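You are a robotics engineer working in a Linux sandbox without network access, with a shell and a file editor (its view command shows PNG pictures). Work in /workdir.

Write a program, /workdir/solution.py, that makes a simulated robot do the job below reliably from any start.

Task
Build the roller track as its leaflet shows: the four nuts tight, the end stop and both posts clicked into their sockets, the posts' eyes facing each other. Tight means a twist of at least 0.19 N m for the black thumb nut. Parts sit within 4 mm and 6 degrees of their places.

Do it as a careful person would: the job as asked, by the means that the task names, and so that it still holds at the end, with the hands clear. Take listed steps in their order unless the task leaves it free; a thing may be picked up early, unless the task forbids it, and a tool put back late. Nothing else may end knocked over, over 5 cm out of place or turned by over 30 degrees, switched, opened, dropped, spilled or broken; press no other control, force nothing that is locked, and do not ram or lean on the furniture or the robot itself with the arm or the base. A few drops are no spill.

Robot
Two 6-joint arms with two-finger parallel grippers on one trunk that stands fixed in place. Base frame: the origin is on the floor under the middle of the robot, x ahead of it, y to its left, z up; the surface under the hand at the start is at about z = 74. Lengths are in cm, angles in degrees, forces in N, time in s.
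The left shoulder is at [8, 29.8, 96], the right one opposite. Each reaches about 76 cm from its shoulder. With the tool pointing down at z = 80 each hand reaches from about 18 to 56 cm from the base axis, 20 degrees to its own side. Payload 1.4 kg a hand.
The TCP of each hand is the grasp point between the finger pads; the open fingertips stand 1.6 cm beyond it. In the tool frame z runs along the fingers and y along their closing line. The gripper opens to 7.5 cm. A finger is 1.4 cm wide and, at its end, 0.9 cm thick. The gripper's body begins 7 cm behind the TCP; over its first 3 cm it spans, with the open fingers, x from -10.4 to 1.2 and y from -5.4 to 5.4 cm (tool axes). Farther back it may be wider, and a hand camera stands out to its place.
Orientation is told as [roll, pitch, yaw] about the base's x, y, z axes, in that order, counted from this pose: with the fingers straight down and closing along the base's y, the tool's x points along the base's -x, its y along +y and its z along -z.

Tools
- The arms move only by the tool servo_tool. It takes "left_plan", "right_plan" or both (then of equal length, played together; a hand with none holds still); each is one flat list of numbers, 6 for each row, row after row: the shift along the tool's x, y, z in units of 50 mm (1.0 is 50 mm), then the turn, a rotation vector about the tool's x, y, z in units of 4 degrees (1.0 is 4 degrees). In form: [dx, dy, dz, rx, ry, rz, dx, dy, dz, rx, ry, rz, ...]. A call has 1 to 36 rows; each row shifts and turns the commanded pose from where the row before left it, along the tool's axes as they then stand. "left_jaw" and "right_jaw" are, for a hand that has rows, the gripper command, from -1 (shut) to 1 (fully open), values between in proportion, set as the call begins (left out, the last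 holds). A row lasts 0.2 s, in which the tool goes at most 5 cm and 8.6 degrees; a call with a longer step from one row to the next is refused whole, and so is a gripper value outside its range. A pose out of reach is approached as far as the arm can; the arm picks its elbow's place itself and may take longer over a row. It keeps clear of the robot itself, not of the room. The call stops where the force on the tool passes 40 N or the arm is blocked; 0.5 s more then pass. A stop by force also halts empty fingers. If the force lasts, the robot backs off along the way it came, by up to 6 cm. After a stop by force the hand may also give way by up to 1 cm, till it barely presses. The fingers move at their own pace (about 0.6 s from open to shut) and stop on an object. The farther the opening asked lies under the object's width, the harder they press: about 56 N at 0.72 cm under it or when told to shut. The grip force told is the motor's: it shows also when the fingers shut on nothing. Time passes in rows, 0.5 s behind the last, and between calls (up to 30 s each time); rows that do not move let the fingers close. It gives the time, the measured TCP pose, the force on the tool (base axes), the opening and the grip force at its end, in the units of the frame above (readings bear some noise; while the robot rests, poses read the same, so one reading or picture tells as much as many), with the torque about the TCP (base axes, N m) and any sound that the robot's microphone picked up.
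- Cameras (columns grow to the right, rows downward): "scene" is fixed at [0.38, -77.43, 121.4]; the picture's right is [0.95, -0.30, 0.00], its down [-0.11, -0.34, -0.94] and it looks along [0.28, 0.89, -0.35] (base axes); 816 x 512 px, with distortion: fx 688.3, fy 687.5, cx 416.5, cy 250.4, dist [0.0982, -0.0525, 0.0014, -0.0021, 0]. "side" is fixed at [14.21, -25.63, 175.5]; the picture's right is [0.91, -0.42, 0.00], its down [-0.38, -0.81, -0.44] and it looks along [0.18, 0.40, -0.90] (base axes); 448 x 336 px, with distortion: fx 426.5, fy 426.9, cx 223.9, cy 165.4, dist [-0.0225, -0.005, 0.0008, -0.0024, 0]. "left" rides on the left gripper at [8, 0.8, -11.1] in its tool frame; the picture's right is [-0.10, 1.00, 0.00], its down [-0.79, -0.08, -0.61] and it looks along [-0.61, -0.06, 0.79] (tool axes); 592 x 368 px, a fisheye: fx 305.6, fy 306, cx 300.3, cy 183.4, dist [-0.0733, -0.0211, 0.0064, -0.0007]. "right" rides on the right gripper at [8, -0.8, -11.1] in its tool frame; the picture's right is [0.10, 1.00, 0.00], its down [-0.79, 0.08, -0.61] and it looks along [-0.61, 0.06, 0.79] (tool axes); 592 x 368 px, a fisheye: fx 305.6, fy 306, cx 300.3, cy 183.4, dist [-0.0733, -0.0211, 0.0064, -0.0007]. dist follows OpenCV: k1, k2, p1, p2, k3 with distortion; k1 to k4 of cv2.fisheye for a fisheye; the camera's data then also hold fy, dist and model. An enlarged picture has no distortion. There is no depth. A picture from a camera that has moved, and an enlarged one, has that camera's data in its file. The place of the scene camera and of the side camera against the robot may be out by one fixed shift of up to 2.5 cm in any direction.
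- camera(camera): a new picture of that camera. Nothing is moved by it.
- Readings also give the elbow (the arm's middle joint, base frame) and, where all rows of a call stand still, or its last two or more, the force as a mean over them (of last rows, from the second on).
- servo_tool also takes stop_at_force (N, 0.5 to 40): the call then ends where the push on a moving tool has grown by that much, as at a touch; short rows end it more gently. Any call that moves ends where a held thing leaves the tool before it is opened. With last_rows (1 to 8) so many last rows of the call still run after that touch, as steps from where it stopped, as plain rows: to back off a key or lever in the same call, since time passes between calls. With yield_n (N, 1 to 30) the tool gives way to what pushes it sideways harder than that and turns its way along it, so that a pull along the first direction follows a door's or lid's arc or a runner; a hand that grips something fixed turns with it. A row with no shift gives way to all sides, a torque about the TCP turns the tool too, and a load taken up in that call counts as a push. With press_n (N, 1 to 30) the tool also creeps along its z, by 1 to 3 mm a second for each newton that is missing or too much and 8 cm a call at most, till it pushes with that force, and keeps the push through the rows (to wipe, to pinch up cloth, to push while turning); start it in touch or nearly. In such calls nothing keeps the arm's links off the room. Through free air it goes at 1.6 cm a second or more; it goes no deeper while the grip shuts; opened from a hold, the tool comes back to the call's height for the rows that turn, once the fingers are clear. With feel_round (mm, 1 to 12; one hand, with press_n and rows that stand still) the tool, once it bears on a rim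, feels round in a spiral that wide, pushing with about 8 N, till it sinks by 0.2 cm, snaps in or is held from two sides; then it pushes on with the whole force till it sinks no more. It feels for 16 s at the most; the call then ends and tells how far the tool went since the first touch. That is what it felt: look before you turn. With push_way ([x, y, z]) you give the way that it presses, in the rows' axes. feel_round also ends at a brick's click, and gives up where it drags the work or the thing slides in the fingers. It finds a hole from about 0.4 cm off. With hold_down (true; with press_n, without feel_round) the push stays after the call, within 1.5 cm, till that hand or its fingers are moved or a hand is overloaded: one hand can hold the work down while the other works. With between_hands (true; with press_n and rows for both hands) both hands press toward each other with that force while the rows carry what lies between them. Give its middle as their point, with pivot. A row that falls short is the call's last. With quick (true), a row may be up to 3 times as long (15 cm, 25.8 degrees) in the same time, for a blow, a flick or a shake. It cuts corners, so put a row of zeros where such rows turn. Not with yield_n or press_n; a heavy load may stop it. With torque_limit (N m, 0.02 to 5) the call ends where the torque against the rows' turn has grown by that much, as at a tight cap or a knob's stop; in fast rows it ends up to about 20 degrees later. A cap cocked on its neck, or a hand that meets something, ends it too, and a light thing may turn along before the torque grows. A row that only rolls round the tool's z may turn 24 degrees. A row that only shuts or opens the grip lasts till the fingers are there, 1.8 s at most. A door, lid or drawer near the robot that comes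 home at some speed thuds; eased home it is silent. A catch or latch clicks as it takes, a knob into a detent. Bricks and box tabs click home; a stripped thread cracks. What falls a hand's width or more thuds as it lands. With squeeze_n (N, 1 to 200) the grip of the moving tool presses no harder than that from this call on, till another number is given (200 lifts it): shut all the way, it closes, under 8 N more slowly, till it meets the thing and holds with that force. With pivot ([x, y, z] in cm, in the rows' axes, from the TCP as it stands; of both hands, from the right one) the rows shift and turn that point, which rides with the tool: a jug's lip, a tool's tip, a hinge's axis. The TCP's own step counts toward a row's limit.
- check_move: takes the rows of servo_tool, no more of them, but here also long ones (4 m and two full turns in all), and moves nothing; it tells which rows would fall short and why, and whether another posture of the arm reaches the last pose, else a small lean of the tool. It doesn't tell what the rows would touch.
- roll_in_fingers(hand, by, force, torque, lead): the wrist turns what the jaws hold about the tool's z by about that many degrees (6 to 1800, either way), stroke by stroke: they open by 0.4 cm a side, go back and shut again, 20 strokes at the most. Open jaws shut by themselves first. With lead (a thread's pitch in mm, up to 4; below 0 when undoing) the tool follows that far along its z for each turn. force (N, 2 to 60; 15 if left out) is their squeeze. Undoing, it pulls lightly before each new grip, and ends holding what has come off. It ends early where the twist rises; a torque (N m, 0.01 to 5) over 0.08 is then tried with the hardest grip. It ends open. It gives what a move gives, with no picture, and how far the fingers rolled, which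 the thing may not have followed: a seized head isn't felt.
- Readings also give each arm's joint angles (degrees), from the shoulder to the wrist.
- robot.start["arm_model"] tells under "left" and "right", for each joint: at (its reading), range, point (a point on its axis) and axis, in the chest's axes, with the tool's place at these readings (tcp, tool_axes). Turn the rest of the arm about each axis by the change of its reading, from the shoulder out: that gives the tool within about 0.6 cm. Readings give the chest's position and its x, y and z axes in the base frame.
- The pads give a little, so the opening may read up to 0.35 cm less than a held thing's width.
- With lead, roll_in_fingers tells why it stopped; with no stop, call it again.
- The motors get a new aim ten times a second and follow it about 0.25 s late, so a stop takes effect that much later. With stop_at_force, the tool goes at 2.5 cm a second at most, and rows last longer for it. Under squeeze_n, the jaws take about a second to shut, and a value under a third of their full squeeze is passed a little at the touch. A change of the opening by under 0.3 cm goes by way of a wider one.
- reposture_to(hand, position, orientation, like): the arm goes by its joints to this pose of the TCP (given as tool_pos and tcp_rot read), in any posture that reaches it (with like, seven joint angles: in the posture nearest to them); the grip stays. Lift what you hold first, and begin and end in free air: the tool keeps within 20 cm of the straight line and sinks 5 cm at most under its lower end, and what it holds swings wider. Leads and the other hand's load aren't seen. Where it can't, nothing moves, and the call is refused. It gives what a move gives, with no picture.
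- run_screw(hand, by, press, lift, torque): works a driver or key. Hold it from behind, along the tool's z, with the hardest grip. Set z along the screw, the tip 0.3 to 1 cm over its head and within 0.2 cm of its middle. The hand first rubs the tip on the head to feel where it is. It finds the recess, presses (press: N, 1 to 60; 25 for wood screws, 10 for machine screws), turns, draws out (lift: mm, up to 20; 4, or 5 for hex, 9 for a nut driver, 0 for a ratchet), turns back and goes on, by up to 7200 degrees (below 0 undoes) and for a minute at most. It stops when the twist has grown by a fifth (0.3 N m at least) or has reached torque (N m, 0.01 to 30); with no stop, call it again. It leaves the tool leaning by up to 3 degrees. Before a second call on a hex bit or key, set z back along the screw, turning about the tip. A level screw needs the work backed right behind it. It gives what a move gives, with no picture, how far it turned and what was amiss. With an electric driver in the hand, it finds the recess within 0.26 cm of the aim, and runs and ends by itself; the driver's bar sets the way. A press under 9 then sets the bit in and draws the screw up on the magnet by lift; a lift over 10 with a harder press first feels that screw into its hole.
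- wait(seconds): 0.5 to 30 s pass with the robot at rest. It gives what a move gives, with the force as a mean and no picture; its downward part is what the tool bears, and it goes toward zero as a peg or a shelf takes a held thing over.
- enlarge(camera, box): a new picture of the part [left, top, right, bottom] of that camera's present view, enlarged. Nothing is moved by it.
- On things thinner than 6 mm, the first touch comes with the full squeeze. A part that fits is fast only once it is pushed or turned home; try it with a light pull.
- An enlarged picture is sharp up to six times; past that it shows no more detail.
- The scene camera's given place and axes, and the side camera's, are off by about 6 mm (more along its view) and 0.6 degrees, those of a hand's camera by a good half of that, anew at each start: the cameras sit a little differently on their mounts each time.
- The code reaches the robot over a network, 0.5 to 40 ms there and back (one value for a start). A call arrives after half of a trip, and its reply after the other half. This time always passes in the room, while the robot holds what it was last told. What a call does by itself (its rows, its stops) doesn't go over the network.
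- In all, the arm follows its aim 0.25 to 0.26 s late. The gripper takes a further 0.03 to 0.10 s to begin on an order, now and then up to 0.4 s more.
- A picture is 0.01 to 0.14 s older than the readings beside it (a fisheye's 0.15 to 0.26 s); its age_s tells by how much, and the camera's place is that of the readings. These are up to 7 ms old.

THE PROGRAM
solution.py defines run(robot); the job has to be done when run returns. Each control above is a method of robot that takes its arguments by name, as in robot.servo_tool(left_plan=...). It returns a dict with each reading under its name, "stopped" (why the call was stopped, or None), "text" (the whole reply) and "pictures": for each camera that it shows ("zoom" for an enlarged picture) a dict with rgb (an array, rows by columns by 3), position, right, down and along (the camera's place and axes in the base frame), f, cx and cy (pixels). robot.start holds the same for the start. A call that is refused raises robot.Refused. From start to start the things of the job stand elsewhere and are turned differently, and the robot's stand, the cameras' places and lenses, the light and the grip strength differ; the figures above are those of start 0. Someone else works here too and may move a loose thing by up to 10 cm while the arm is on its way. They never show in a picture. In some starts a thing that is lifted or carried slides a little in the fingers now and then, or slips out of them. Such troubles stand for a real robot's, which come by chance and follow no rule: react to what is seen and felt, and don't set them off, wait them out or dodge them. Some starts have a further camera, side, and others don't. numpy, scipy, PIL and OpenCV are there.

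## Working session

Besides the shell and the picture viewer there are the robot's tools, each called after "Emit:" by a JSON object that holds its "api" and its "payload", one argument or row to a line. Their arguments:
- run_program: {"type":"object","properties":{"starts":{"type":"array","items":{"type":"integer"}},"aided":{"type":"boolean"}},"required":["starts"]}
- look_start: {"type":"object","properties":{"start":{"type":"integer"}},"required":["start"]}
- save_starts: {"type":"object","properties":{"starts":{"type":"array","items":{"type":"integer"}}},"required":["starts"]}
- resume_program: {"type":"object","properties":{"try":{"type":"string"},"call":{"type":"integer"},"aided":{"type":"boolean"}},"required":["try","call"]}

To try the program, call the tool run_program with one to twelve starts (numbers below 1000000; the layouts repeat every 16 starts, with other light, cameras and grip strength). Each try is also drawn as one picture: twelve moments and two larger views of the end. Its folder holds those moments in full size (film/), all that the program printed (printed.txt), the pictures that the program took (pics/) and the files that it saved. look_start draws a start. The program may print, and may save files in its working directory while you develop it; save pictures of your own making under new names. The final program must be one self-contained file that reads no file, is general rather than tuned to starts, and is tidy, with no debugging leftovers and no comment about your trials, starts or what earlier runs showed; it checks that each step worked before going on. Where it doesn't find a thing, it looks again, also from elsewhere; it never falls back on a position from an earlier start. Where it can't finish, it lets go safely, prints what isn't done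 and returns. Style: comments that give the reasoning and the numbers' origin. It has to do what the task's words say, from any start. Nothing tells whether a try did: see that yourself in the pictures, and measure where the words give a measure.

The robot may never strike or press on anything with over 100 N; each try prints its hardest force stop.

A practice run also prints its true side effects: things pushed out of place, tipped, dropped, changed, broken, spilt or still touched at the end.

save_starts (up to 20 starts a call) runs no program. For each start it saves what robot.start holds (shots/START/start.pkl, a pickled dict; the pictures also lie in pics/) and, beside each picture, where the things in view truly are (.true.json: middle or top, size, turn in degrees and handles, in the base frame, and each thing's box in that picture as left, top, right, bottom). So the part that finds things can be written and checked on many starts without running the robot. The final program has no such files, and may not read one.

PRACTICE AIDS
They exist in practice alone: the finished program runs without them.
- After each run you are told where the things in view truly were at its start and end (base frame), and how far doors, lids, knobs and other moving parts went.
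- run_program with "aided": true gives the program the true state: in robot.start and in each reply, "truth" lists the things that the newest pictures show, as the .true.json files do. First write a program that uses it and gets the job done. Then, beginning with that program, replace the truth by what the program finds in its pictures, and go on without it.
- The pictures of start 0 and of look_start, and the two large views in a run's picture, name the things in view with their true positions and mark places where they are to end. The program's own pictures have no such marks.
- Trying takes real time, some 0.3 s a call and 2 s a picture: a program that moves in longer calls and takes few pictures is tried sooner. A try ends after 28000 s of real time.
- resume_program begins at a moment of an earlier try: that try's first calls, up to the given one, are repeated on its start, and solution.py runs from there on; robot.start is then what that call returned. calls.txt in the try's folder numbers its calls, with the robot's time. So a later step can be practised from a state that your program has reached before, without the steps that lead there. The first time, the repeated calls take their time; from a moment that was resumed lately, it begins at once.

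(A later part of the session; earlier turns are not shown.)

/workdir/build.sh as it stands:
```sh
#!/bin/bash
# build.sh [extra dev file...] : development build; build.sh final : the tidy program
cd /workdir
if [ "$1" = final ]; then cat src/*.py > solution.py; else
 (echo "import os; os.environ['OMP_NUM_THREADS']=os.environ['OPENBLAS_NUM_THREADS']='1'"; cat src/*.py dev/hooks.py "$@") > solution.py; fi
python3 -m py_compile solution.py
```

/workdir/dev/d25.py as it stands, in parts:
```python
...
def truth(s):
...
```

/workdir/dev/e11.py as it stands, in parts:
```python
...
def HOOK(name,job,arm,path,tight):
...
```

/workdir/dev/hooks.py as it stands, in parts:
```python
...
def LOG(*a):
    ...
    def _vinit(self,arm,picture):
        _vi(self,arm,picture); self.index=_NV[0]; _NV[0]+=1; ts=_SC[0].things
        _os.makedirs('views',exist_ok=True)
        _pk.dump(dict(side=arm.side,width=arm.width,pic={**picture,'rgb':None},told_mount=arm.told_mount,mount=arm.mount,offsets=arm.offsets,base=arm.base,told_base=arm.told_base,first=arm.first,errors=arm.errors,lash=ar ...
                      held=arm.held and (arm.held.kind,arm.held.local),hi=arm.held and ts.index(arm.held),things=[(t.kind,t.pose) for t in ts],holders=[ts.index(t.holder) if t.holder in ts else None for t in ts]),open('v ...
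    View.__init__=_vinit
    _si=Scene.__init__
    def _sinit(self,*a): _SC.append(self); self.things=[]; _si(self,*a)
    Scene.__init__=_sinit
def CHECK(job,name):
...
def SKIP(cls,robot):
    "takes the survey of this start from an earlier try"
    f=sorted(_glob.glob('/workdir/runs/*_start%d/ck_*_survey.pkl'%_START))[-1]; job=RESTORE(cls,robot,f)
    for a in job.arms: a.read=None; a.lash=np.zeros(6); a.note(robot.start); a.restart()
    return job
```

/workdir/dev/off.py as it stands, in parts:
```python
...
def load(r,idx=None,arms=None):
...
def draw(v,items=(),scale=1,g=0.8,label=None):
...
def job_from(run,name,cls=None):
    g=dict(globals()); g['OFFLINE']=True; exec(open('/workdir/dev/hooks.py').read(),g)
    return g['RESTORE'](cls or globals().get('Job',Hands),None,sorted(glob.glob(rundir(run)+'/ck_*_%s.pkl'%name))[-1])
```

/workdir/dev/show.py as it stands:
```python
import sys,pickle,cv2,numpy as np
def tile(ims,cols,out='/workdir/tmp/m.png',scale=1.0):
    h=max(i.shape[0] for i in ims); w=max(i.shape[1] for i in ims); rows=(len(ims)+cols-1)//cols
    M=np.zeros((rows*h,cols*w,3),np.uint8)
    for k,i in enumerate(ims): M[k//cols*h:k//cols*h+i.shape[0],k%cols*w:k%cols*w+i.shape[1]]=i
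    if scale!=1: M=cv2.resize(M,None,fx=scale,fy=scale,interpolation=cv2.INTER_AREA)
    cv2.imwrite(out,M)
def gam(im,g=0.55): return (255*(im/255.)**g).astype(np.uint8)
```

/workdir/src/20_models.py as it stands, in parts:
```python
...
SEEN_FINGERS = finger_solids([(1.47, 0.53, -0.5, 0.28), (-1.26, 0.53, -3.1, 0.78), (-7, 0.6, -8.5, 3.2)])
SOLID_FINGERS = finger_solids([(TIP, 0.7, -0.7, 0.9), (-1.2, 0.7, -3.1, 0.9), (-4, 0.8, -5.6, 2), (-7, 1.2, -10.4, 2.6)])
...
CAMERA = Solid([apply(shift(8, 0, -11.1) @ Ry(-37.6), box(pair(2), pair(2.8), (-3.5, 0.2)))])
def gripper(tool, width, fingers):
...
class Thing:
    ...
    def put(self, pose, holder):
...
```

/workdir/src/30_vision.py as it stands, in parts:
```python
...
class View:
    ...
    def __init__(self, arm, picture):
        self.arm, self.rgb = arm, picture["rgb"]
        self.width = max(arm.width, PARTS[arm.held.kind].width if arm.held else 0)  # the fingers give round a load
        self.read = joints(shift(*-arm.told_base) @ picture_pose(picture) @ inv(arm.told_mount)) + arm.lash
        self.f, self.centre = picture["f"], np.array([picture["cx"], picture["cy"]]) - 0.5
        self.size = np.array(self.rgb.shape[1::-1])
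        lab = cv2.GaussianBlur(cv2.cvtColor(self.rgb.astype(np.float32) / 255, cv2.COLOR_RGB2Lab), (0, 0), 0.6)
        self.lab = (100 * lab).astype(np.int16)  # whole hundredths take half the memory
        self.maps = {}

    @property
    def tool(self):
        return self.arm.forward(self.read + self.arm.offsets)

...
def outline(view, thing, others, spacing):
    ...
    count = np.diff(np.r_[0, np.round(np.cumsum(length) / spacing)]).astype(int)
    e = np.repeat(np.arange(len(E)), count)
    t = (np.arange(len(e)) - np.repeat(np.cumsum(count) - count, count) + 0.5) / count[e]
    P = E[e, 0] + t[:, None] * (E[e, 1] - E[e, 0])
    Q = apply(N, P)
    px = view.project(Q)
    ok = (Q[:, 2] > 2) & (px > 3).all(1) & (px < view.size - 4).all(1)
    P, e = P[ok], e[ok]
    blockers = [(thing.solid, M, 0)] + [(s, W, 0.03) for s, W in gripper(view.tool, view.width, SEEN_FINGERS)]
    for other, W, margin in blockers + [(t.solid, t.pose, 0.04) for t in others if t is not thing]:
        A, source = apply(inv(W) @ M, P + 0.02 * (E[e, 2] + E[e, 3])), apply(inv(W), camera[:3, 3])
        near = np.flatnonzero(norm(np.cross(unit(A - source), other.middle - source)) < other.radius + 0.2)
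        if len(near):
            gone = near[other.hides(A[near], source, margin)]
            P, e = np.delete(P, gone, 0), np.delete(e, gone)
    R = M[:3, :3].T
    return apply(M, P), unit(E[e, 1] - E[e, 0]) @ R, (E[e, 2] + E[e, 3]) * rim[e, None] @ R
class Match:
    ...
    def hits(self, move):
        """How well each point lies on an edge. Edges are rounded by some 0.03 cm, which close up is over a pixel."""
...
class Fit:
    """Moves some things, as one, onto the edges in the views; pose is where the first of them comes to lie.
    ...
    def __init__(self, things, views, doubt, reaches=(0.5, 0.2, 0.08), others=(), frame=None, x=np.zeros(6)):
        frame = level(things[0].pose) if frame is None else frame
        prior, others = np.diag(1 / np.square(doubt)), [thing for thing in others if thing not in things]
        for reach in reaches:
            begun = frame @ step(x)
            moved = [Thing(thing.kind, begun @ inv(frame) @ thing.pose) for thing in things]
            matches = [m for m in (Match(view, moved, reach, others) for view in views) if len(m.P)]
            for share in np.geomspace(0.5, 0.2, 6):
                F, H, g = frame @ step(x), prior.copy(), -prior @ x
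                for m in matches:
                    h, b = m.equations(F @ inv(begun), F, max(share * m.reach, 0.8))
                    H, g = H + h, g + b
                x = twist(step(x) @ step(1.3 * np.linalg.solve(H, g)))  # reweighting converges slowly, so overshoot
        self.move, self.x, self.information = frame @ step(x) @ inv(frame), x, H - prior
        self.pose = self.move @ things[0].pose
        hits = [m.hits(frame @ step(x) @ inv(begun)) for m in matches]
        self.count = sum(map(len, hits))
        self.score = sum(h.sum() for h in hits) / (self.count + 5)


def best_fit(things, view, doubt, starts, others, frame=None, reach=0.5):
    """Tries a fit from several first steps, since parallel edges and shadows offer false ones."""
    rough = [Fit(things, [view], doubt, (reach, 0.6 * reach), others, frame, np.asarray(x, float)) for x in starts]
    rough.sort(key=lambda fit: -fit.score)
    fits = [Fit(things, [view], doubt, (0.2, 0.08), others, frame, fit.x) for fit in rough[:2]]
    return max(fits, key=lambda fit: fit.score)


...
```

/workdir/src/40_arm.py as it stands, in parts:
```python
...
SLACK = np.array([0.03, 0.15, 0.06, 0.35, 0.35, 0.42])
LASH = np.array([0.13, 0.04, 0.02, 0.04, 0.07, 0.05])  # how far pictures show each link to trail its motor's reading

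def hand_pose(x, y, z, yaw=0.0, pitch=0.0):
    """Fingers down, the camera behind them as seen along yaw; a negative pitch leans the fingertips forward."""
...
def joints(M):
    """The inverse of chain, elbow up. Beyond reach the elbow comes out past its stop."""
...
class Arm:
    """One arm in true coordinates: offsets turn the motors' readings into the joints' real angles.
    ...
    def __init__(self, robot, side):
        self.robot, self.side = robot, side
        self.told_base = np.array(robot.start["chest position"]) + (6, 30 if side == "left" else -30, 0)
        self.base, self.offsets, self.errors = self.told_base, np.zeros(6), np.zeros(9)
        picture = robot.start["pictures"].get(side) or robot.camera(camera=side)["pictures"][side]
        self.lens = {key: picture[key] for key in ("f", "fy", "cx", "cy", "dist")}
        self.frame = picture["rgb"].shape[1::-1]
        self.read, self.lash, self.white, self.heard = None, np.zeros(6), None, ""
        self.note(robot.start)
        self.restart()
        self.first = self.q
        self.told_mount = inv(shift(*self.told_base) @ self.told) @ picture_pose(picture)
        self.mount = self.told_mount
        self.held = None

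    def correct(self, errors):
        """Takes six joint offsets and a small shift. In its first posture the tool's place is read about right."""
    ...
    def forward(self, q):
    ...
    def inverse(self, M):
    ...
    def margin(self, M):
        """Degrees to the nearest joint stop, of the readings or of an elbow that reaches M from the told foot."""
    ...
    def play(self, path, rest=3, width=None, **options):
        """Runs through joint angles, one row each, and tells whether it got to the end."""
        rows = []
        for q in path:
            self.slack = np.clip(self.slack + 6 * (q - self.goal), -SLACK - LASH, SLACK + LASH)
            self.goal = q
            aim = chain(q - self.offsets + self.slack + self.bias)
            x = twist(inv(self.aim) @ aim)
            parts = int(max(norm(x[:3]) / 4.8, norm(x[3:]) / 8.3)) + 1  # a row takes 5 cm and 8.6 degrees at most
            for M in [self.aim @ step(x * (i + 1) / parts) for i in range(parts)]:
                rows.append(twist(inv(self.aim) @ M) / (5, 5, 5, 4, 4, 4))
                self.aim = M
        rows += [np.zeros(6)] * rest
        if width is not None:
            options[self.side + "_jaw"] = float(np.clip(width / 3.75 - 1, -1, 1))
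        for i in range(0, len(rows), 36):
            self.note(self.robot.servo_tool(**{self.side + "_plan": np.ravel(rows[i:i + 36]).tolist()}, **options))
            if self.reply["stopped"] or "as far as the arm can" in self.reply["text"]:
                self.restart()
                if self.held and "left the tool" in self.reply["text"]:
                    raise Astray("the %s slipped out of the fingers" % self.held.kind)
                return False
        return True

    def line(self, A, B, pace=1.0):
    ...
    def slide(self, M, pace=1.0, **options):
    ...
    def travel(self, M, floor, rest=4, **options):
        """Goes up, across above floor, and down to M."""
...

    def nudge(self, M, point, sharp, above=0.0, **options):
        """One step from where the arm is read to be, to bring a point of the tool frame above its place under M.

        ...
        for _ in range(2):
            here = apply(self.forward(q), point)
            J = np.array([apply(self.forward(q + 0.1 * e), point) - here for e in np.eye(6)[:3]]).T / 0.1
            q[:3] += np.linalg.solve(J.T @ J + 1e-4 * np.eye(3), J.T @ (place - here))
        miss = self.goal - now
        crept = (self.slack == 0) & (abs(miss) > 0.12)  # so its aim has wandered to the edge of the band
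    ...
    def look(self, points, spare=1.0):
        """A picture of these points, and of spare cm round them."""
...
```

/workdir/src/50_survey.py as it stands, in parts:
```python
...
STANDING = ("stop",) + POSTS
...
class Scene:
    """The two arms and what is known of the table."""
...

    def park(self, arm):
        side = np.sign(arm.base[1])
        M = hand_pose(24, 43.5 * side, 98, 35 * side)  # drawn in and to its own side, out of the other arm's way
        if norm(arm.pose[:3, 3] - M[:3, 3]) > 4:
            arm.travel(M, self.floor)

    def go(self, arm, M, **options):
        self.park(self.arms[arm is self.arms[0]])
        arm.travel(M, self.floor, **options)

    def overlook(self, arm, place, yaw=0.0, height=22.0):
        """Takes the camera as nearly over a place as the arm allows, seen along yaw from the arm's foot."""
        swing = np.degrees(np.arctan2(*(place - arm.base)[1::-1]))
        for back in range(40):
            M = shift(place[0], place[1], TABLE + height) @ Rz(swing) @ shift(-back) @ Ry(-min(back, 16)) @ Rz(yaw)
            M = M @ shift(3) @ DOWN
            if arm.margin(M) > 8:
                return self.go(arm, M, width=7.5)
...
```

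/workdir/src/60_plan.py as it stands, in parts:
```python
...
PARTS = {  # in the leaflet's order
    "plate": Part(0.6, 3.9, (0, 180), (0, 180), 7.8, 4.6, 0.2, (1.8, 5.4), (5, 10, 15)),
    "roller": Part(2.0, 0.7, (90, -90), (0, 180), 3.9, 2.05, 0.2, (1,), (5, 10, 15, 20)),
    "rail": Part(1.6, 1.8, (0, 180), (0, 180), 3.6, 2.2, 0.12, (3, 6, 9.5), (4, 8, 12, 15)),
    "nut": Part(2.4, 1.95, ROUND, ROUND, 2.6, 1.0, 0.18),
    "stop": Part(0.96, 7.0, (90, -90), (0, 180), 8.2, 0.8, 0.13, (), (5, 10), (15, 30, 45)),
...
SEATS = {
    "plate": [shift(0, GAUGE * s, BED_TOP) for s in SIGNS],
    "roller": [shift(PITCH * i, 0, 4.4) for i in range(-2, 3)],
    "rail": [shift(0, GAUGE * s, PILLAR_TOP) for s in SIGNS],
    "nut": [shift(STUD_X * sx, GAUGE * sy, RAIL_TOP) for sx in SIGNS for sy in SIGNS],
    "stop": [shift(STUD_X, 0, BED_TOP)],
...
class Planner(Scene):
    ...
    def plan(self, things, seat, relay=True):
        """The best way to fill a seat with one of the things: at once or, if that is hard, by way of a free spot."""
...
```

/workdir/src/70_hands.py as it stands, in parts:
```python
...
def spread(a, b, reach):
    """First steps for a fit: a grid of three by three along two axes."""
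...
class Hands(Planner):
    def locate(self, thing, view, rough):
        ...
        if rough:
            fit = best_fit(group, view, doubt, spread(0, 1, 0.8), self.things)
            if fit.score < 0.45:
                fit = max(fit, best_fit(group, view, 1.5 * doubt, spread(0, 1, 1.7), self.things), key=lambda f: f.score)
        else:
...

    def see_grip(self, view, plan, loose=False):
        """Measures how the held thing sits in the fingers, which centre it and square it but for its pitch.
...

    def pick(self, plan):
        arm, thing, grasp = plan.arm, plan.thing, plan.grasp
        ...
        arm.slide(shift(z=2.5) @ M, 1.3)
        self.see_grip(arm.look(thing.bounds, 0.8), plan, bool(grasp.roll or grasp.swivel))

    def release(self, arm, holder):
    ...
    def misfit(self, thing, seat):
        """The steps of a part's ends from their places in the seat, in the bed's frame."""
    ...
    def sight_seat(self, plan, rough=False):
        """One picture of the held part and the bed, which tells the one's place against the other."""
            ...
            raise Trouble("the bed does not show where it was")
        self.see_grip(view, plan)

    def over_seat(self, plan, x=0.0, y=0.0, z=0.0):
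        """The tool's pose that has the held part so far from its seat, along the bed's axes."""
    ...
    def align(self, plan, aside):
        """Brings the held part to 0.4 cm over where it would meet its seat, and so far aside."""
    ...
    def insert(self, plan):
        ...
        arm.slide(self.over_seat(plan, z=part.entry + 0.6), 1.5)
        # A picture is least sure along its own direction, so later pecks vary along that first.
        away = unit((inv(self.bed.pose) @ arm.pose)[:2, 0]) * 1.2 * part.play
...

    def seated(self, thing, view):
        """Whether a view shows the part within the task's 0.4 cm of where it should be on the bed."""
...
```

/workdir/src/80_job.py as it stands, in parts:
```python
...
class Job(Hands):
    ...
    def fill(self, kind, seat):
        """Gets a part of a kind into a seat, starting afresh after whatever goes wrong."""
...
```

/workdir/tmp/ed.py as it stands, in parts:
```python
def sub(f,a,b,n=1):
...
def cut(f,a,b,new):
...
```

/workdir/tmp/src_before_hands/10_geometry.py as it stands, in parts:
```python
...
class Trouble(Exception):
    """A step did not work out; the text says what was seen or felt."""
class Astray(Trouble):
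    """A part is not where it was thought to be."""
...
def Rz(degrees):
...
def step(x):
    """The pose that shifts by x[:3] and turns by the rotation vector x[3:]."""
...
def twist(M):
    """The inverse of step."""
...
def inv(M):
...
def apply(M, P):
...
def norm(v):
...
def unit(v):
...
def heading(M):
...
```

View /workdir/tmp/m.png

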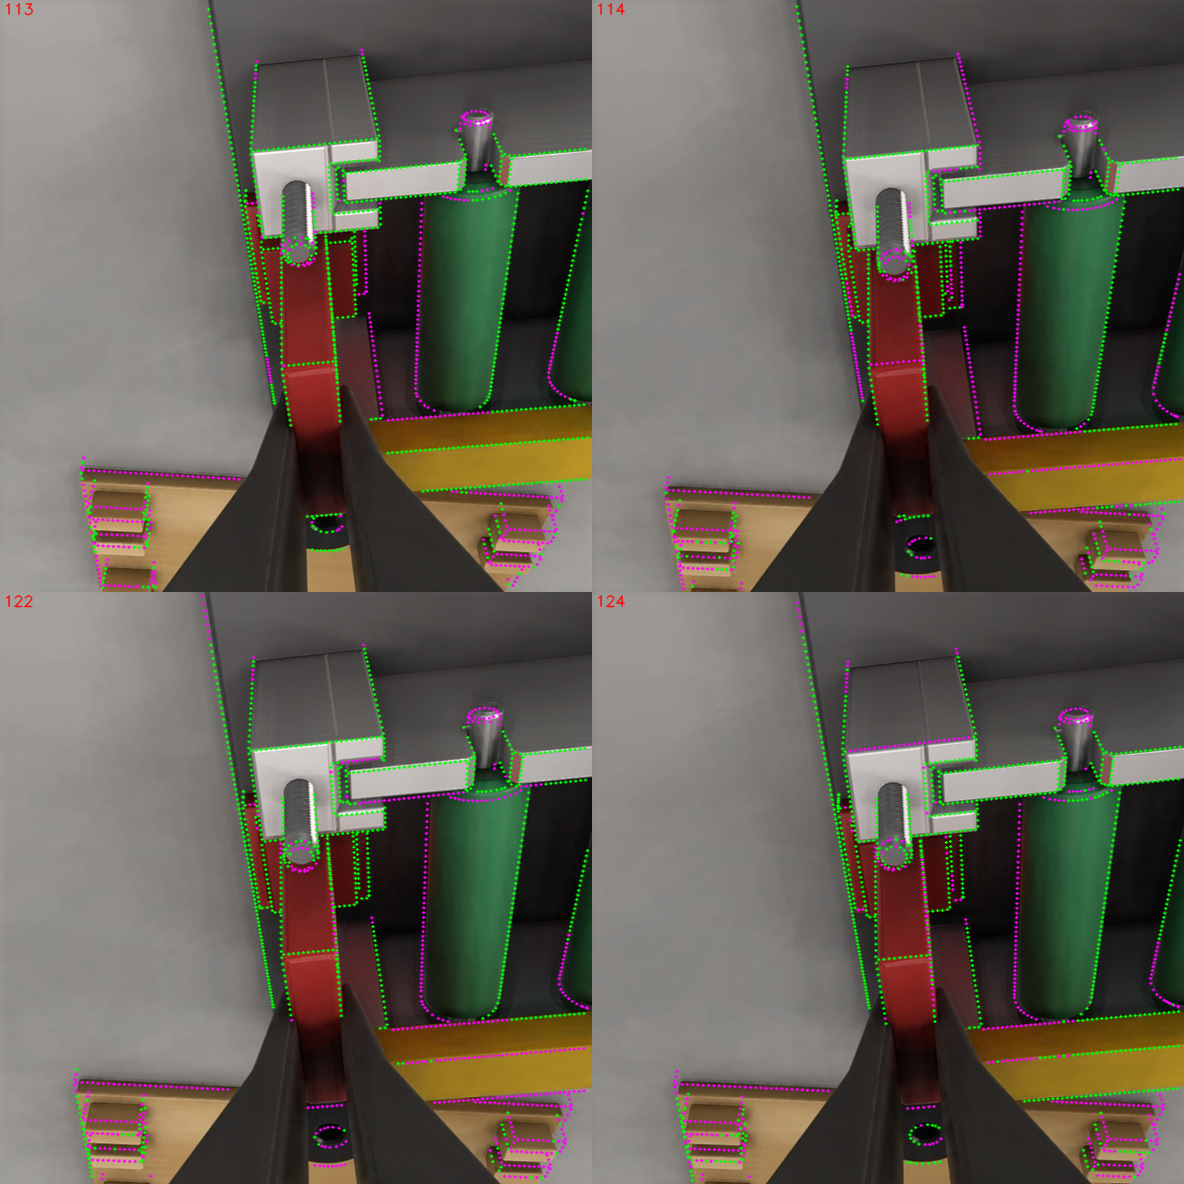

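```bash
cd /workdir; cat > dev/g3.py <<'E'
import re,sys,glob,numpy as np
for f in sorted(glob.glob('/workdir/runs/%s*/log.txt'%sys.argv[1])):
    kind=None; n=0; touched=False; out=[]; tot=0
    for l in open(f):
        m=re.search(r'PLAN (\w+)',l)
        if m: kind=m.group(1); n=0; touched=False; prev=None
        if ' off ' in l: touched=True
        m=re.search(r'v(\d+)\] grip \[(.*?)\] (\S+) or \[(.*?)\] (\S+) (\d+)',l)
        if m and not touched:
            a,b=float(m.group(3)),float(m.group(5)); x=np.array(m.group(4).split(),float); n+=1; tot+=1
            if b>1.25*a: out.append('%s#%d v%s %.2f>%.2f x%.2f z%.2f p%.1f'%(kind[:3],n,m.group(1),a,b,x[0],x[2],x[4]))
    print(f.split('start')[1][:2],tot,' | '.join(out))
E
python3 dev/g3.py 021
```

```text
32 35 pla#2 v22 0.61>0.78 x0.18 z0.03 p-0.7 | rol#1 v63 0.23>0.42 x-0.18 z-0.15 p-0.9 | nut#1 v88 0.36>0.82 x0.16 z0.27 p2.1 | sto#3 v149 0.60>0.79 x-0.10 z-0.00 p3.4 | ref#2 v168 0.45>0.73 x-0.25 z-0.05 p-0.5
33 23 rai#1 v86 0.52>0.90 x0.01 z0.54 p-1.7 | nut#2 v108 0.24>0.72 x-0.19 z-0.05 p0.1
34 62 rol#1 v62 0.28>0.41 x0.14 z0.13 p-1.4
35 42 rai#1 v69 0.72>0.90 x-0.09 z0.22 p-0.4 | nut#2 v88 0.66>0.83 x-0.27 z0.13 p0.6 | nut#2 v120 0.28>0.83 x-0.05 z-0.33 p0.7 | sto#3 v212 0.32>0.51 x0.52 z-0.13 p3.6 | ref#2 v254 0.43>0.78 x-0.23 z-0.05 p-0.2
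36 38 sen#1 v331 0.50>0.78 x-0.16 z-0.22 p-1.3
37 46 sto#1 v108 0.60>0.81 x-0.18 z-0.09 p-0.5
38 0 
39 42 rol#1 v38 0.36>0.45 x0.15 z-0.05 p-1.1 | rol#1 v52 0.30>0.43 x-0.21 z-0.03 p-1.6 | rai#1 v104 0.54>0.78 x-0.06 z0.40 p-0.1 | nut#2 v140 0.47>0.61 x-0.20 z0.02 p0.1
40 13 pla#2 v21 0.52>0.79 x-0.17 z0.58 p-0.6 | pla#2 v28 0.63>0.81 x-0.16 z0.31 p-0.3 | rai#1 v43 0.18>0.55 x-0.28 z1.49 p-4.5
41 0 
42 6 
43 7 pla#2 v21 0.58>0.76 x0.07 z0.30 p-0.7 | pla#2 v28 0.52>0.72 x0.38 z0.13 p-3.6 | rai#1 v61 0.60>0.83 x0.13 z0.54 p-0.7 | rai#2 v62 0.47>0.86 x0.81 z-0.03 p-6.5
```

```bash
cd /workdir/dev; cat > w.py <<'E'
from off import *
# w.py run:idx ... : views from several runs, with things as known at that time
a=sys.argv[1:]; sc=.66; bare='-b' in a; a=[x for x in a if x!='-b']
if '-s' in a: i=a.index('-s'); sc=float(a[i+1]); del a[i:i+2]
ims=[]
for x in a:
    r,i=x.split(':'); r=r.replace('/','_start')
    for v in load(r,list(map(int,i.split(',')))): ims.append(draw(v,[] if bare else v.things,sc,label='%s %d'%(r[-2:],v.index)))
tile(ims,2 if len(ims)<5 else 3 if len(ims)<10 else 4)
E
python3 w.py 021/40:20,21,43 021/43:20,21,62 021/35:119,120 021/33:108
```

```text
(no output)
```

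View /workdir/tmp/m.png

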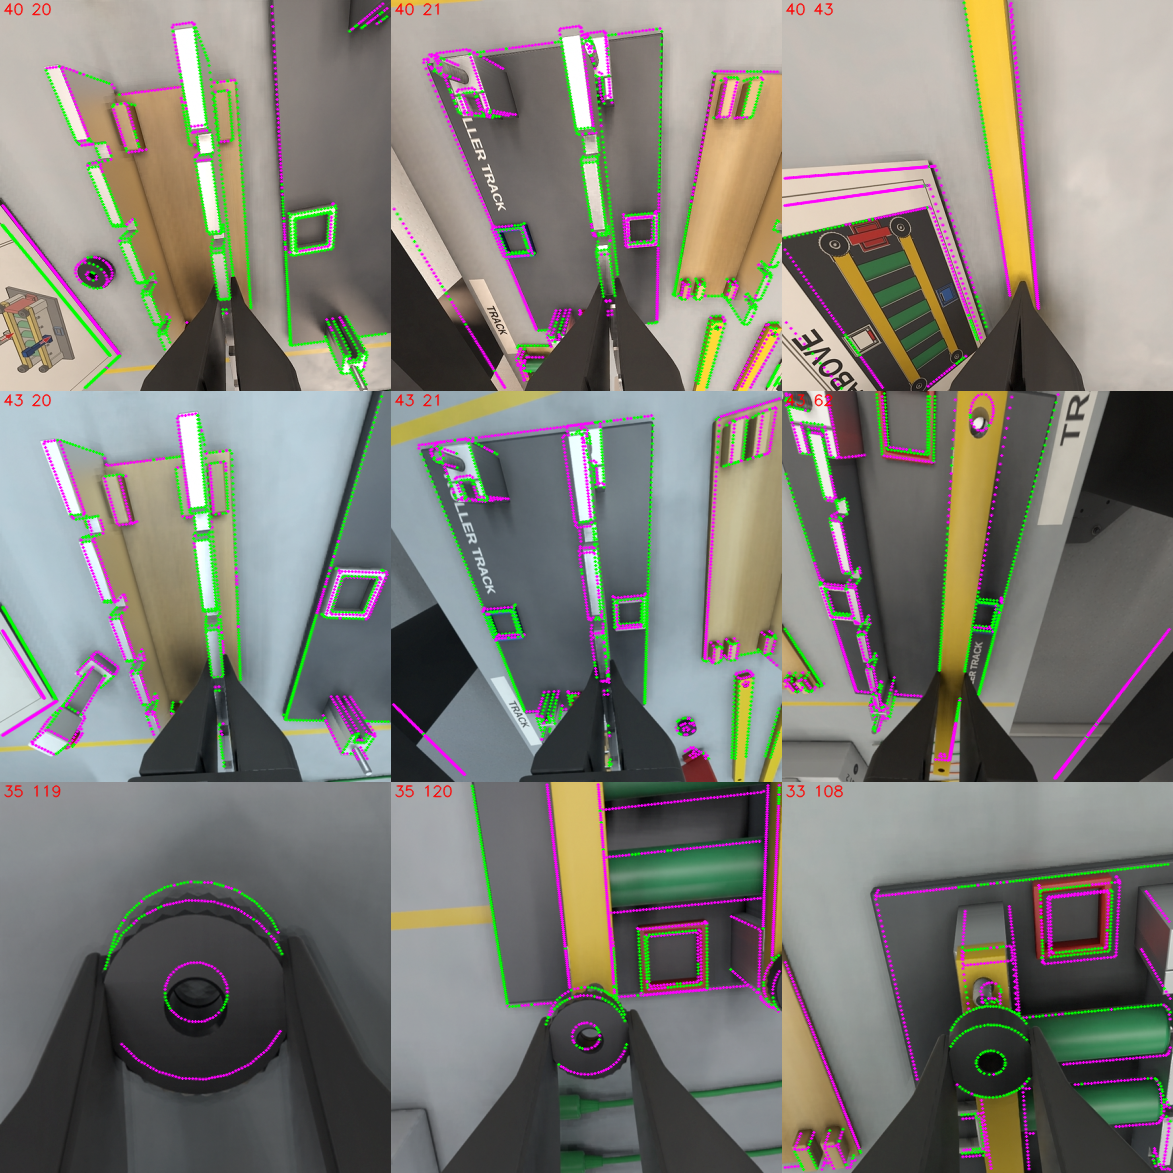

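```bash
cd /workdir/dev; python3 - <<'E'
import pickle,numpy as np
T=pickle.load(open('/workdir/tmp/truth.pkl','rb'))
for k in range(16):
    f=lambda key:' '.join('(%.0f,%.0f|%.0f)'%(m[0],m[1],y) for n,m,y in T[k] if key in n)
    print(k,'bed',f('bed'),'plates',f('plate'),'rails',f('rail'),'refl',f('refl'),'send',f('sender'),'rol',f('track roller').split()[2])
E
cat /workdir/tmp/ed.py
```

```text
0 bed (31,28|-95) plates (50,31|-111) (55,29|-111) rails (50,-6|-90) (57,6|-96) refl (43,-2|-102) send (45,6|102) rol (29,-1|-90)
1 bed (44,29|-93) plates (57,21|-91) (62,21|-91) rails (62,-4|-91) (67,-10|-94) refl (69,33|125) send (48,-5|26) rol (40,-4|-83)
2 bed (34,32|-95) plates (47,31|-90) (52,31|-90) rails (53,2|93) (58,8|-87) refl (42,14|-72) send (57,24|83) rol (31,5|-91)
3 bed (34,36|91) plates (50,38|-108) (55,36|-108) rails (50,-11|-2) (55,7|120) refl (44,20|-4) send (32,19|-160) rol (30,5|-93)
4 bed (45,27|-90) plates (59,30|-92) (64,30|-92) rails (63,2|-85) (67,1|-90) refl (36,-15|65) send (54,-8|-113) rol (42,-1|-96)
5 bed (43,34|-81) plates (57,25|-92) (62,25|-92) rails (60,0|-74) (68,13|97) refl (67,-8|-155) send (48,-9|-15) rol (39,-1|-90)
6 bed (34,15|-91) plates (49,19|-100) (54,18|-100) rails (52,-9|-90) (58,-9|-89) refl (42,-19|72) send (40,-14|154) rol (28,-11|-97)
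7 bed (32,19|-85) plates (45,19|-88) (50,19|-88) rails (52,-9|-83) (58,-6|-84) refl (57,12|-95) send (43,2|156) rol (27,-9|-92)
8 bed (30,25|-88) plates (42,26|-93) (48,26|-93) rails (46,1|-89) (54,-1|-92) refl (34,8|8) send (34,-6|-126) rol (22,-1|-93)
9 bed (38,10|-96) plates (51,20|-88) (56,20|-88) rails (58,-13|-93) (62,-16|-89) refl (49,-28|-112) send (44,-22|92) rol (35,-17|-91)
10 bed (36,20|-89) plates (53,30|-107) (58,29|-107) rails (57,-4|-90) (62,0|-91) refl (50,1|-98) send (53,-10|68) rol (35,-7|-98)
11 bed (38,10|-97) plates (53,12|-89) (58,12|-89) rails (58,-13|-84) (64,-17|-88) refl (63,15|-144) send (39,-30|-88) rol (34,-16|-94)
12 bed (33,14|-88) plates (49,20|-72) (54,22|-72) rails (53,-6|-88) (58,-15|-93) refl (42,-7|137) send (48,-6|-102) rol (28,-11|-88)
13 bed (30,8|-90) plates (42,17|-91) (47,17|-91) rails (52,-17|-83) (58,-14|-90) refl (37,-29|59) send (56,14|48) rol (28,-17|-90)
14 bed (44,24|-89) plates (56,27|-94) (62,27|-94) rails (60,-3|-90) (66,-0|-83) refl (47,-4|-9) send (67,36|-24) rol (39,-1|-90)
15 bed (32,15|-100) plates (46,19|-92) (51,19|-92) rails (53,-6|-91) (56,-5|-91) refl (27,-24|-86) send (57,10|-100) rol (32,-11|-92)
def sub(f,a,b,n=1):
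    f=f if '/' in f else __import__('glob').glob('/workdir/src/%s*'%f)[0]
    s=open(f).read(); assert s.count(a)>=1,(f,a); open(f,'w').write(s.replace(a,b,n))
def cut(f,a,b,new):
    "replaces from a up to (not including) b"
    f=f if '/' in f else __import__('glob').glob('/workdir/src/%s*'%f)[0]
    s=open(f).read(); i=s.index(a); j=s.index(b,i) if b else len(s); open(f,'w').write(s[:i]+new+s[j:])
```

```bash
cd /workdir; cp -r src tmp/src_021; PYTHONPATH=tmp python3 - <<'E'
from ed import *
sub('30','''        self.maps = {}
''','''        self.maps, self.fix = {}, np.eye(4)
        self.beside = []  # the other hand's solids, with their poses
''')
sub('30','return self.arm.forward(self.read + self.arm.offsets)','return self.fix @ self.arm.forward(self.read + self.arm.offsets)')
sub('30','for s, W in gripper(view.tool, view.width, SEEN_FINGERS)]','for s, W in gripper(view.tool, view.width, SEEN_FINGERS) + view.beside]')
sub('30','''        hits = [m.hits(frame @ step(x) @ inv(begun)) for m in matches]
''','''        hits = [m.hits(frame @ step(x) @ inv(begun)) for m in matches]
        self.each = np.array([(h.mean(), len(h)) for h in hits]).ravel()
''')
sub('30','def best_fit(things, view, doubt','def best_fit(things, views, doubt')
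sub('30','Fit(things, [view], doubt, (reach','Fit(things, views, doubt, (reach')
sub('30','Fit(things, [view], doubt, (0.2','Fit(things, views, doubt, (0.2')
sub('70','best_fit(group, view, doubt','best_fit(group, [view], doubt')
sub('70','best_fit(group, view, 1.5','best_fit(group, [view], 1.5')
sub('40','''LASH = np''','''STIFFNESS = np.array([80, 80, 80, 10, 10, 10])  # N m for each radian that a joint trails its aim
LASH = np''')
sub('40','''        self.held = None

    def correct''','''        self.held, self.fix = None, np.eye(4)

    def correct''')
sub('40','''                if self.held and "left the tool" in self.reply["text"]:
                    raise Astray("the %s slipped out of the fingers" % self.held.kind)
                return False
        return True
''','''            if self.held and ("left the tool" in self.reply["text"] or self.width < PARTS[self.held.kind].width - 0.45):
                raise Astray("the %s slipped out of the fingers" % self.held.kind)
            if self.reply["stopped"] or "as far as the arm can" in self.reply["text"]:
                return False
        return True
''')
sub('40','''    def nudge(self''','''    def jacobian(self, q, point):
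        """How far a point of the tool frame goes for each degree of each joint, one row for a joint."""
        return np.array([apply(self.forward(q + 0.1 * e), point) - apply(self.forward(q), point) for e in np.eye(6)]) / 0.1

    def bear(self, M, point, forces):
        """Stays at M while a point of the tool frame bears on something with these forces, one row each.

        Aiming lower would not do: the wrist is so soft that it would tilt, and push sideways by up to half as much.
        """
        q = self.inverse(M)
        lead = np.degrees(np.degrees(np.array(forces) @ self.jacobian(q, point).T / 100) / STIFFNESS)
        return self.play(q + lead)

    def nudge(self''')
sub('40','''            here = apply(self.forward(q), point)
            J = np.array([apply(self.forward(q + 0.1 * e), point) - here for e in np.eye(6)[:3]]).T / 0.1
            q[:3] += np.linalg.solve(J.T @ J + 1e-4 * np.eye(3), J.T @ (place - here))
''','''            J = self.jacobian(q, point)[:3]
            q[:3] += np.linalg.solve(J @ J.T + 1e-4 * np.eye(3), J @ (place - apply(self.forward(q), point)))
''')
cut('50','    def park(self','    def go(self','''    def park(self, arm):
        """Draws an arm in to its own side, out of the other's way, and turns its camera on the bed."""
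        side = np.sign(arm.base[1])
        at = np.array([24, 43.5 * side, 104])
        M = hand_pose(*at, 35 * side)
        if self.bed:
            way = self.bed.middle - at
            yaw, pitch = np.degrees([np.arctan2(way[1], way[0]), np.arctan2(norm(way[:2]), -way[2])])
            # The camera looks past the fingertips at 15 to 35 degrees to the fingers.
            poses = [hand_pose(*at + (x, 0, 0), yaw + side * aside, min(ahead - pitch, 0))
                     for aside in (0, 15, 30) for x in (0, 4) for ahead in (22, 30)]
            M = next((pose for pose in poses if arm.margin(pose) > 5), M)
        x = twist(inv(arm.pose) @ M)
        if norm(x[:3]) > 5 or norm(x[3:]) > 10:
            arm.travel(M, self.floor)

''')
cut('70','    def see_grip','    def pick(','''    def see_grip(self, plan, views):
        """Measures how the held thing sits in the fingers, which centre it and square it but for its pitch.

        The hand's own camera tells its distance and pitch poorly, so without a second view what was known before
        counts for much, unless it has clearly slid.
        """
        thing, tool = plan.thing, views[0].tool
        thing.local = plan.grip
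        along = 0.3 if thing.kind == "rail" else 0.02  # a rail's ends are too far off to be seen well at the pick
        doubt = (along, 0.04, 0.02, 0.2, 0.15, 0.25) if len(views) == 1 else (0.2, 0.04, 0.2, 0.3, 1, 0.3)
        fit = Fit([thing], views, doubt, (0.25, 0.15, 0.08), self.things, tool)
        starts = [(x, 0, z, 0, pitch, 0) for x, z in ((0, 0), (0, 0.45), (0.4, 0.2), (-0.4, 0.2)) for pitch in (0, -2.5, 2.5)]
        slid = best_fit([thing], views, (0.4, 0.04, 0.3, 0.3, 3, 0.3), starts, self.things, tool, 0.3)
        LOG("grip", fit.x, fit.each, "or", slid.x, slid.each)
        if slid.score > (1.25 if len(views) == 1 else 1.05) * fit.score:
            fit = slid
        if fit is slid or len(views) > 1:
            plan.grip = step(fit.x * (1, 0, 1, 0, 1, 0)) @ plan.grip
        thing.put(fit.pose, plan.arm)

    def watch(self, arm, points):
        """The parked hand's view of the other's work, set right by the bed that it shows: a list of one or none."""
        watcher = self.arms[arm is self.arms[0]]
        view = watcher.look(apply(inv(watcher.fix), np.vstack([points, self.bed.bounds])), 1)
        view.fix, view.beside = watcher.fix, gripper(arm.pose, arm.width, SOLID_FINGERS) + [(CAMERA, arm.pose)]
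        group, frame = [self.bed] + [thing for thing in self.things if thing.holder is self.bed], view.pose
        frame[:3, 3] = self.bed.middle
        doubt = 1.5, 1.5, 0.4, 0.8, 0.8, 0.8
        fit = Fit(group, [view], doubt, (0.5, 0.2, 0.08), self.things, frame)
        for reach in (0.8, 1.8):
            if fit.score < 0.55:
                fit = max(fit, best_fit(group, [view], doubt, spread(0, 1, reach), self.things, frame), key=lambda f: f.score)
        LOG("watch", fit.x, fit.score, fit.count)
        if fit.score < 0.45 or fit.count < 100:
            return []
        view.fix = watcher.fix = inv(fit.move) @ view.fix
        return [view]

''')
sub('70','''        self.see_grip(arm.look(thing.bounds, 0.8), plan, bool(grasp.roll or grasp.swivel))
''','''        self.see_grip(plan, [arm.look(thing.bounds, 0.8)])
''')
sub('70','''        self.see_grip(view, plan)
''','''        self.see_grip(plan, [view] + self.watch(plan.arm, thing.bounds))
''')
cut('70','        # A picture is least sure along','    def seated(','''        # Later pecks go round the first one, beginning along the camera's direction, in which it is least sure.
        away = heading(inv(self.bed.pose) @ arm.pose)
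        for k, (reach, angle) in enumerate([(0, 0)] * 3 + [(1, a) for a in (0, 180, 60, 240, 120, 300)]):
            aside = apply(Rz(away + angle), (reach * part.play, 0, 0))[:2]
            self.align(plan, aside)
            self.sight_seat(plan)
            self.align(plan, aside)
            arm.nudge(self.over_seat(plan, *aside, part.entry), thing.local[:3, 3], 9, -0.5)
            LOG("landed", self.misfit(thing, plan.seat)[[0, 3]].ravel(), arm.force)
            self.sight_seat(plan)
            LOG("peck", reach, angle, self.misfit(thing, plan.seat)[[0, 3]].ravel(), arm.force, arm.heard)
            if self.lower(plan):
                return
            arm.slide(self.over_seat(plan, *aside, part.entry + 0.6))
        raise Trouble("the %s does not go in" % thing.kind)

    def lower(self, plan):
        """Takes a part that has found its way in down to its seat; tells whether it got there."""
        arm, thing, part = plan.arm, plan.thing, PARTS[plan.thing.kind]
        depth = part.entry - self.misfit(thing, plan.seat)[:, 2]
        if thing.kind in STANDING:
            return depth.mean() > 0.12 and self.click(plan)
        if thing.kind == "nut" or depth.min() < 0.25:  # a nut drops onto its thread by itself
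            return depth.mean() > 0.25 and thing.kind == "nut"
        arm.slide(self.over_seat(plan, z=-0.1), 0.8, stop_at_force=15)
        self.sight_seat(plan)
        LOG("lowered", self.misfit(thing, plan.seat)[[0, 3]].ravel(), arm.force, arm.reply["stopped"])
        return self.misfit(thing, plan.seat)[:, 2].max() < 0.4

    def click(self, plan):
        """Presses a part straight into its socket, harder step by step and with a wiggle, till it snaps."""
        arm, thing = plan.arm, plan.thing
        foot, force, height = thing.local[:3, 3], 4, self.misfit(thing, plan.seat)[:, 2].mean()
        while force <= 20 and "snap" not in arm.heard.split("pop")[-1]:
            wiggle = [(1, 0), (0, 1), (-1, 0), (0, -1), (0, 0)] if force > 4 else [(0, 0)]
            arm.bear(self.over_seat(plan, z=max(height - 0.1, 0)), foot, [(x, y, -force) for x, y in wiggle])
            before, height = height, self.misfit(thing, plan.seat)[:, 2].mean()
            LOG("press", force, self.misfit(thing, plan.seat)[[0, 3]].ravel(), arm.force, arm.heard)
            force += 4 * (before - height < 0.15)
        arm.bear(self.over_seat(plan, z=height), foot, [(0, 0, 0)])
        self.sight_seat(plan)
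        LOG("pressed", self.misfit(thing, plan.seat)[[0, 3]].ravel(), arm.force, arm.heard)
        return "snap" in arm.heard.split("pop")[-1]

''')
s=open('dev/hooks.py').read()
s=s.replace("open('views/%d.pkl'%self.index,'wb'))\n","open('views/%d.pkl'%self.index,'wb'))\n",1)
s=s.replace("pic={**picture,'rgb':None},","pic={**picture,'rgb':None},fix=getattr(arm,'fix',np.eye(4)),other=[(a.pose,a.width,a.held and ts.index(a.held)) for a in getattr(_SC[0],'arms',[]) if a is not arm],")
s=s.replace("    _si=Scene.__init__\n","""    _an=Arm.note; _AF=open('arm.txt','w',buffering=1)
    def _anote(self,reply):
        _an(self,reply)
        if hasattr(self,'aim'): print(reply['clock'],int(self.side=='left'),int(bool(reply['stopped'])),*np.r_[joints(self.aim),self.read,self.force,self.torque,self.width].round(3),file=_AF)
    Arm.note=_anote
    _si=Scene.__init__
""")
s=s.replace("for a in job.arms: a.read=None;","for a in job.arms: a.fix=np.eye(4); a.read=None;")
s=s[:s.index('_DID=[]')]+'def HOOK(*a): pass\n'
open('dev/hooks.py','w').write(s)
E
cat > dev/e12.py <<'E'
def run(robot):
    try:
        job=SKIP(Job,robot); job.tighten=lambda *a: None
        for kind,k in (('plate',0),('plate',1),('rail',0),('nut',0),('stop',0),('sender',0)):
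            if kind=='nut' and not any(t.holder is job.bed and t.kind=='rail' for t in job.things): continue
            if robot_clock()>520: break
            try: job.fill(kind,SEATS[kind][k]); CHECK(job,'%s%d'%(kind,k))
            except (Trouble,KeyError,IndexError):
                LOG('FAILED',kind,k,_tb.format_exc())
                if any(a.held for a in job.arms): return
    except Exception: LOG(_tb.format_exc())
robot_clock=_clock
E
sed -i 's/for _ in range(8):\n            things/XX/' src/80_job.py; PYTHONPATH=tmp python3 -c "
from ed import *
sub('80','for _ in range(8):','for _ in range(TRIES):')
sub('80','class Job','TRIES = 3\n\n\nclass Job')"
./build.sh dev/e12.py; cd dev; cat > p3.py <<'E'
from off import *
for s in (32,33,35,36,40,43):
    job=job_from('021_start%d'%s,'survey')
    for a in job.arms:
        a.travel=lambda M,f,a=a: (print(s,a.side,job.bed.middle,'margin %.0f'%a.margin(M),a.inverse(M).round(),'uv',(lambda Q:Q[:2]/Q[2])(apply(inv(M@a.mount),job.bed.middle)),'dist %.0f'%norm(job.bed.middle-(M@a.mount)[:3,3])))
        job.park(a)
E
python3 p3.py
```

```text
32 left [31.48 27.39 77.9 ] margin 6 [ 35.  -5.   2.  -1. -11. -69.] uv [-0.26 -0.29] dist 44
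32 right [31.48 27.39 77.9 ] margin -2 [-37.   1.  -1.   0.  -0.   2.] uv [ 3.88 -2.31] dist 78
33 left [44.1  29.22 77.9 ] margin 6 [ 40. -13.  10.  -8. -18. -58.] uv [-0.1  -0.22] dist 49
33 right [44.1  29.22 77.9 ] margin -0 [-38.   0.  -0.  -0.  -0.   3.] uv [ 3.13 -1.32] dist 83
35 left [34.37 36.83 77.9 ] margin 3 [39. -3.  1.  1. -0. -4.] uv [-0.28 -0.3 ] dist 41
35 right [34.37 36.83 77.9 ] margin 1 [-39.   0.  -0.  -0.  -0.   4.] uv [ 4.76 -2.56] dist 87
36 left [44.71 26.77 77.9 ] margin 7 [ 46. -14.  12.  -6. -22. -68.] uv [-0.12 -0.23] dist 50
36 right [44.71 26.77 77.9 ] margin 1 [-38.  -1.   1.   0.  -0.   3.] uv [ 2.95 -1.22] dist 81
40 left [30.04 24.61 77.9 ] margin 2 [39. -2.  1.  1. -0. -4.] uv [-0.65 -0.64] dist 42
40 right [30.04 24.61 77.9 ] margin -1 [-38.   0.  -1.   0.  -0.   3.] uv [ 3.75 -2.32] dist 76
43 left [37.93 10.26 77.9 ] margin -1 [37. -0. -1.  1. -0. -2.] uv [-1.12 -0.63] dist 52
43 right [37.93 10.26 77.9 ] margin -1 [-37.  -0.  -0.   0.  -0.   2.] uv [ 2.08 -1.08] dist 66Traceback (most recent call last):
  File "<stdin>", line 172, in <module>
ValueError: substring not found
```

```bash
cd /workdir; python3 - <<'E'
s=open('dev/hooks.py').read()
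s=s.replace("pic={**picture,'rgb':None},","pic={**picture,'rgb':None},fix=getattr(arm,'fix',np.eye(4)),other=[(a.pose,a.width,a.held and ts.index(a.held)) for a in getattr(_SC[0],'arms',[]) if a is not arm],")
s=s.replace("    _si=Scene.__init__\n","""    _an=Arm.note; _AF=open('arm.txt','w',buffering=1)
    def _anote(self,reply):
        _an(self,reply)
        if hasattr(self,'aim'): print(reply['clock'],int(self.side=='left'),int(bool(reply.get('stopped'))),*np.r_[joints(self.aim),self.read,self.force,self.torque,self.width].round(3),file=_AF)
    Arm.note=_anote
    _si=Scene.__init__
""")
s=s.replace("for a in job.arms: a.read=None;","for a in job.arms: a.fix=np.eye(4); a.read=None;")
s+='def HOOK(*a): pass\n'
open('dev/hooks.py','w').write(s)
E
cd dev; python3 - <<'E'
from off import *
job=job_from('021_start32','survey'); a=job.arms[1]
for bed in ((31,27),(45,27),(30,8)):
  for at in ((24,-43.5,104),(30,-40,100),(34,-38,100),(34,-38,104),(38,-36,104),(38,-36,108)):
    way=np.r_[bed,78]-at; yaw,pitch=np.degrees([np.arctan2(way[1],way[0]),np.arctan2(norm(way[:2]),-way[2])])
    print(bed,at,*[(a.inverse(hand_pose(*at,yaw-s,25-pitch))-a.offsets).round() for s in (0,30)])
E
```

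```text
(31, 27) (24, -43.5, 104) [-53.  12.  -6.  30.  31. 148.] [-58.   1.   5.  16.  43. 121.]
(31, 27) (30, -40, 100) [-39.  17.  -2.  19.  37. 140.] [-43.   2.  13.  -1.  47. 109.]
(31, 27) (34, -38, 100) [-31.  22. -10.  18.  39. 135.] [-34.   6.   8.  -6.  48. 101.]
(31, 27) (34, -38, 104) [-30.  21. -20.  26.  37. 132.] [-33.   6.  -2.   2.  45.  98.]
(31, 27) (38, -36, 104) [-24.  29. -31.  27.  38. 129.] [-26.  12.  -9.  -1.  45.  93.]
(31, 27) (38, -36, 108) [-22.  33. -49.  38.  36. 126.] [-24.  15. -24.   9.  42.  91.]
(45, 27) (24, -43.5, 104) [-55.   9.  -2.  26.  36. 140.] [-60.  -5.   9.   9.  46. 110.]
(45, 27) (30, -40, 100) [-42.  12.   3.  13.  42. 130.] [-44.  -5.  19. -12.  49.  93.]
(45, 27) (34, -38, 100) [-33.  16.  -3.  10.  44. 123.] [-35.  -2.  16. -19.  48.  84.]
(45, 27) (34, -38, 104) [-32.  15. -13.  17.  41. 120.] [-33.  -1.   5. -10.  45.  82.]
(45, 27) (38, -36, 104) [-25.  22. -22.  16.  42. 115.] [-25.   4.  -1. -14.  44.  76.]
(45, 27) (38, -36, 108) [-23.  25. -37.  26.  39. 113.] [-24.   7. -15.  -3.  40.  75.]
(30, 8) (24, -43.5, 104) [-50.   8.  -4.  25.  29. 142.] [-55.  -3.   5.  11.  38. 113.]
(30, 8) (30, -40, 100) [-37.  13.  -1.  15.  33. 135.] [-40.   0.  12.  -4.  42. 103.]
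(30, 8) (34, -38, 100) [-29.  19.  -8.  14.  34. 131.] [-31.   5.   6.  -7.  41.  98.]
(30, 8) (34, -38, 104) [-27.  18. -18.  21.  32. 128.] [-29.   6.  -5.   1.  37.  95.]
(30, 8) (38, -36, 104) [-20.  26. -30.  24.  31. 126.] [-22.  13. -13.   2.  37.  93.]
(30, 8) (38, -36, 108) [-19.  30. -47.  34.  29. 124.] [-20.  17. -28.  12.  33.  91.]
```

```bash
cd /workdir; PYTHONPATH=tmp python3 - <<'E'
from ed import *
cut('50','    def park(self','    def go(self','''    def park(self, arm):
        """Draws an arm in to its own side, out of the other's way, and turns its camera on the bed."""
        side = np.sign(arm.base[1])
        q = np.array([33 * side, -2, 14, -14, 0, 0.0])
        if self.bed:
            def astray(wrist):  # the bed should show above the fingertips, with the wrist bent no more than that needs
                way = unit(apply(inv(arm.forward(np.r_[q[:3], wrist]) @ arm.mount), self.bed.middle))
                return np.r_[way - (0, -0.3, 0.95), (wrist - q[3:]) / (200, 200, 600)]
            q[3:] = least_squares(astray, (-15, 0, -60 * side), bounds=((-50, -50, -105), (-12, 50, 105))).x
        if abs(q - arm.q).max() > 8:
            arm.travel(arm.forward(q), self.floor)

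''')
E
cd dev; sed -i "s/'dist %.0f'%norm/M[:3,3],'dist %.0f'%norm/" p3.py; python3 p3.py
```

```text
32 left [31.48 27.39 77.9 ] margin 16 [ 33.  -2.  14. -12. -19. -12.] uv [-0.1  -0.55] [29.31 37.28 98.78] dist 35
32 right [31.48 27.39 77.9 ] margin 10 [-33.  -2.  14. -12.  44. 105.] uv [ 0.35 -0.08] [ 33.75 -37.74 100.25] dist 82
33 left [44.1  29.22 77.9 ] margin 15 [ 33.  -2.  14. -17. -27.  -9.] uv [-0.04 -0.3 ] [29.35 37.53 99.61] dist 41
33 right [44.1  29.22 77.9 ] margin 12 [-33.  -2.  14. -12.  47. 105.] uv [ 0.22 -0.14] [ 34.82 -36.73 100.95] dist 84
35 left [34.37 36.83 77.9 ] margin 16 [ 33.  -2.  14. -12. -12.   2.] uv [-0.02 -0.32] [28.49 39.29 98.53] dist 35
35 right [34.37 36.83 77.9 ] margin 11 [-33.  -2.  14. -12.  46. 105.] uv [ 0.34 -0.08] [ 34.72 -36.75 100.9 ] dist 90
36 left [44.71 26.77 77.9 ] margin 15 [ 33.  -2.  14. -14. -28. -13.] uv [-0.04 -0.3 ] [ 30.03  36.23 100.04] dist 41
36 right [44.71 26.77 77.9 ] margin 12 [-33.  -2.  14. -12.  47. 105.] uv [ 0.21 -0.14] [ 35.22 -37.45 100.9 ] dist 82
40 left [30.04 24.61 77.9 ] margin 15 [ 33.  -2.  14. -12. -20. -93.] uv [-0.27 -0.21] [30.85 43.23 97.85] dist 40
40 right [30.04 24.61 77.9 ] margin 12 [-33.  -2.  14. -12.  42. 105.] uv [ 0.38 -0.06] [ 34.04 -37.81 100.12] dist 79
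43 left [37.93 10.26 77.9 ] margin 12 [  33.   -2.   14.  -12.  -34. -100.] uv [-0.17 -0.2 ] [32.52 39.95 98.76] dist 50
43 right [37.93 10.26 77.9 ] margin 11 [-33.  -2.  14. -12.  42. 105.] uv [ 0.24 -0.13] [ 33.92 -38.46  99.94] dist 67
```

```bash
cd /workdir; PYTHONPATH=tmp python3 - <<'E'
from ed import *
sub('50','q = np.array([33 * side, -2, 14, -14, 0, 0.0])','q = np.array([30 * side, -2, 8, -14, 0, 0.0])')
sub('50','arm.travel(arm.forward(q), self.floor)','arm.travel(arm.forward(q), self.floor, width=0.5)')
E
./build.sh dev/e12.py
```

```text
(no output)
```

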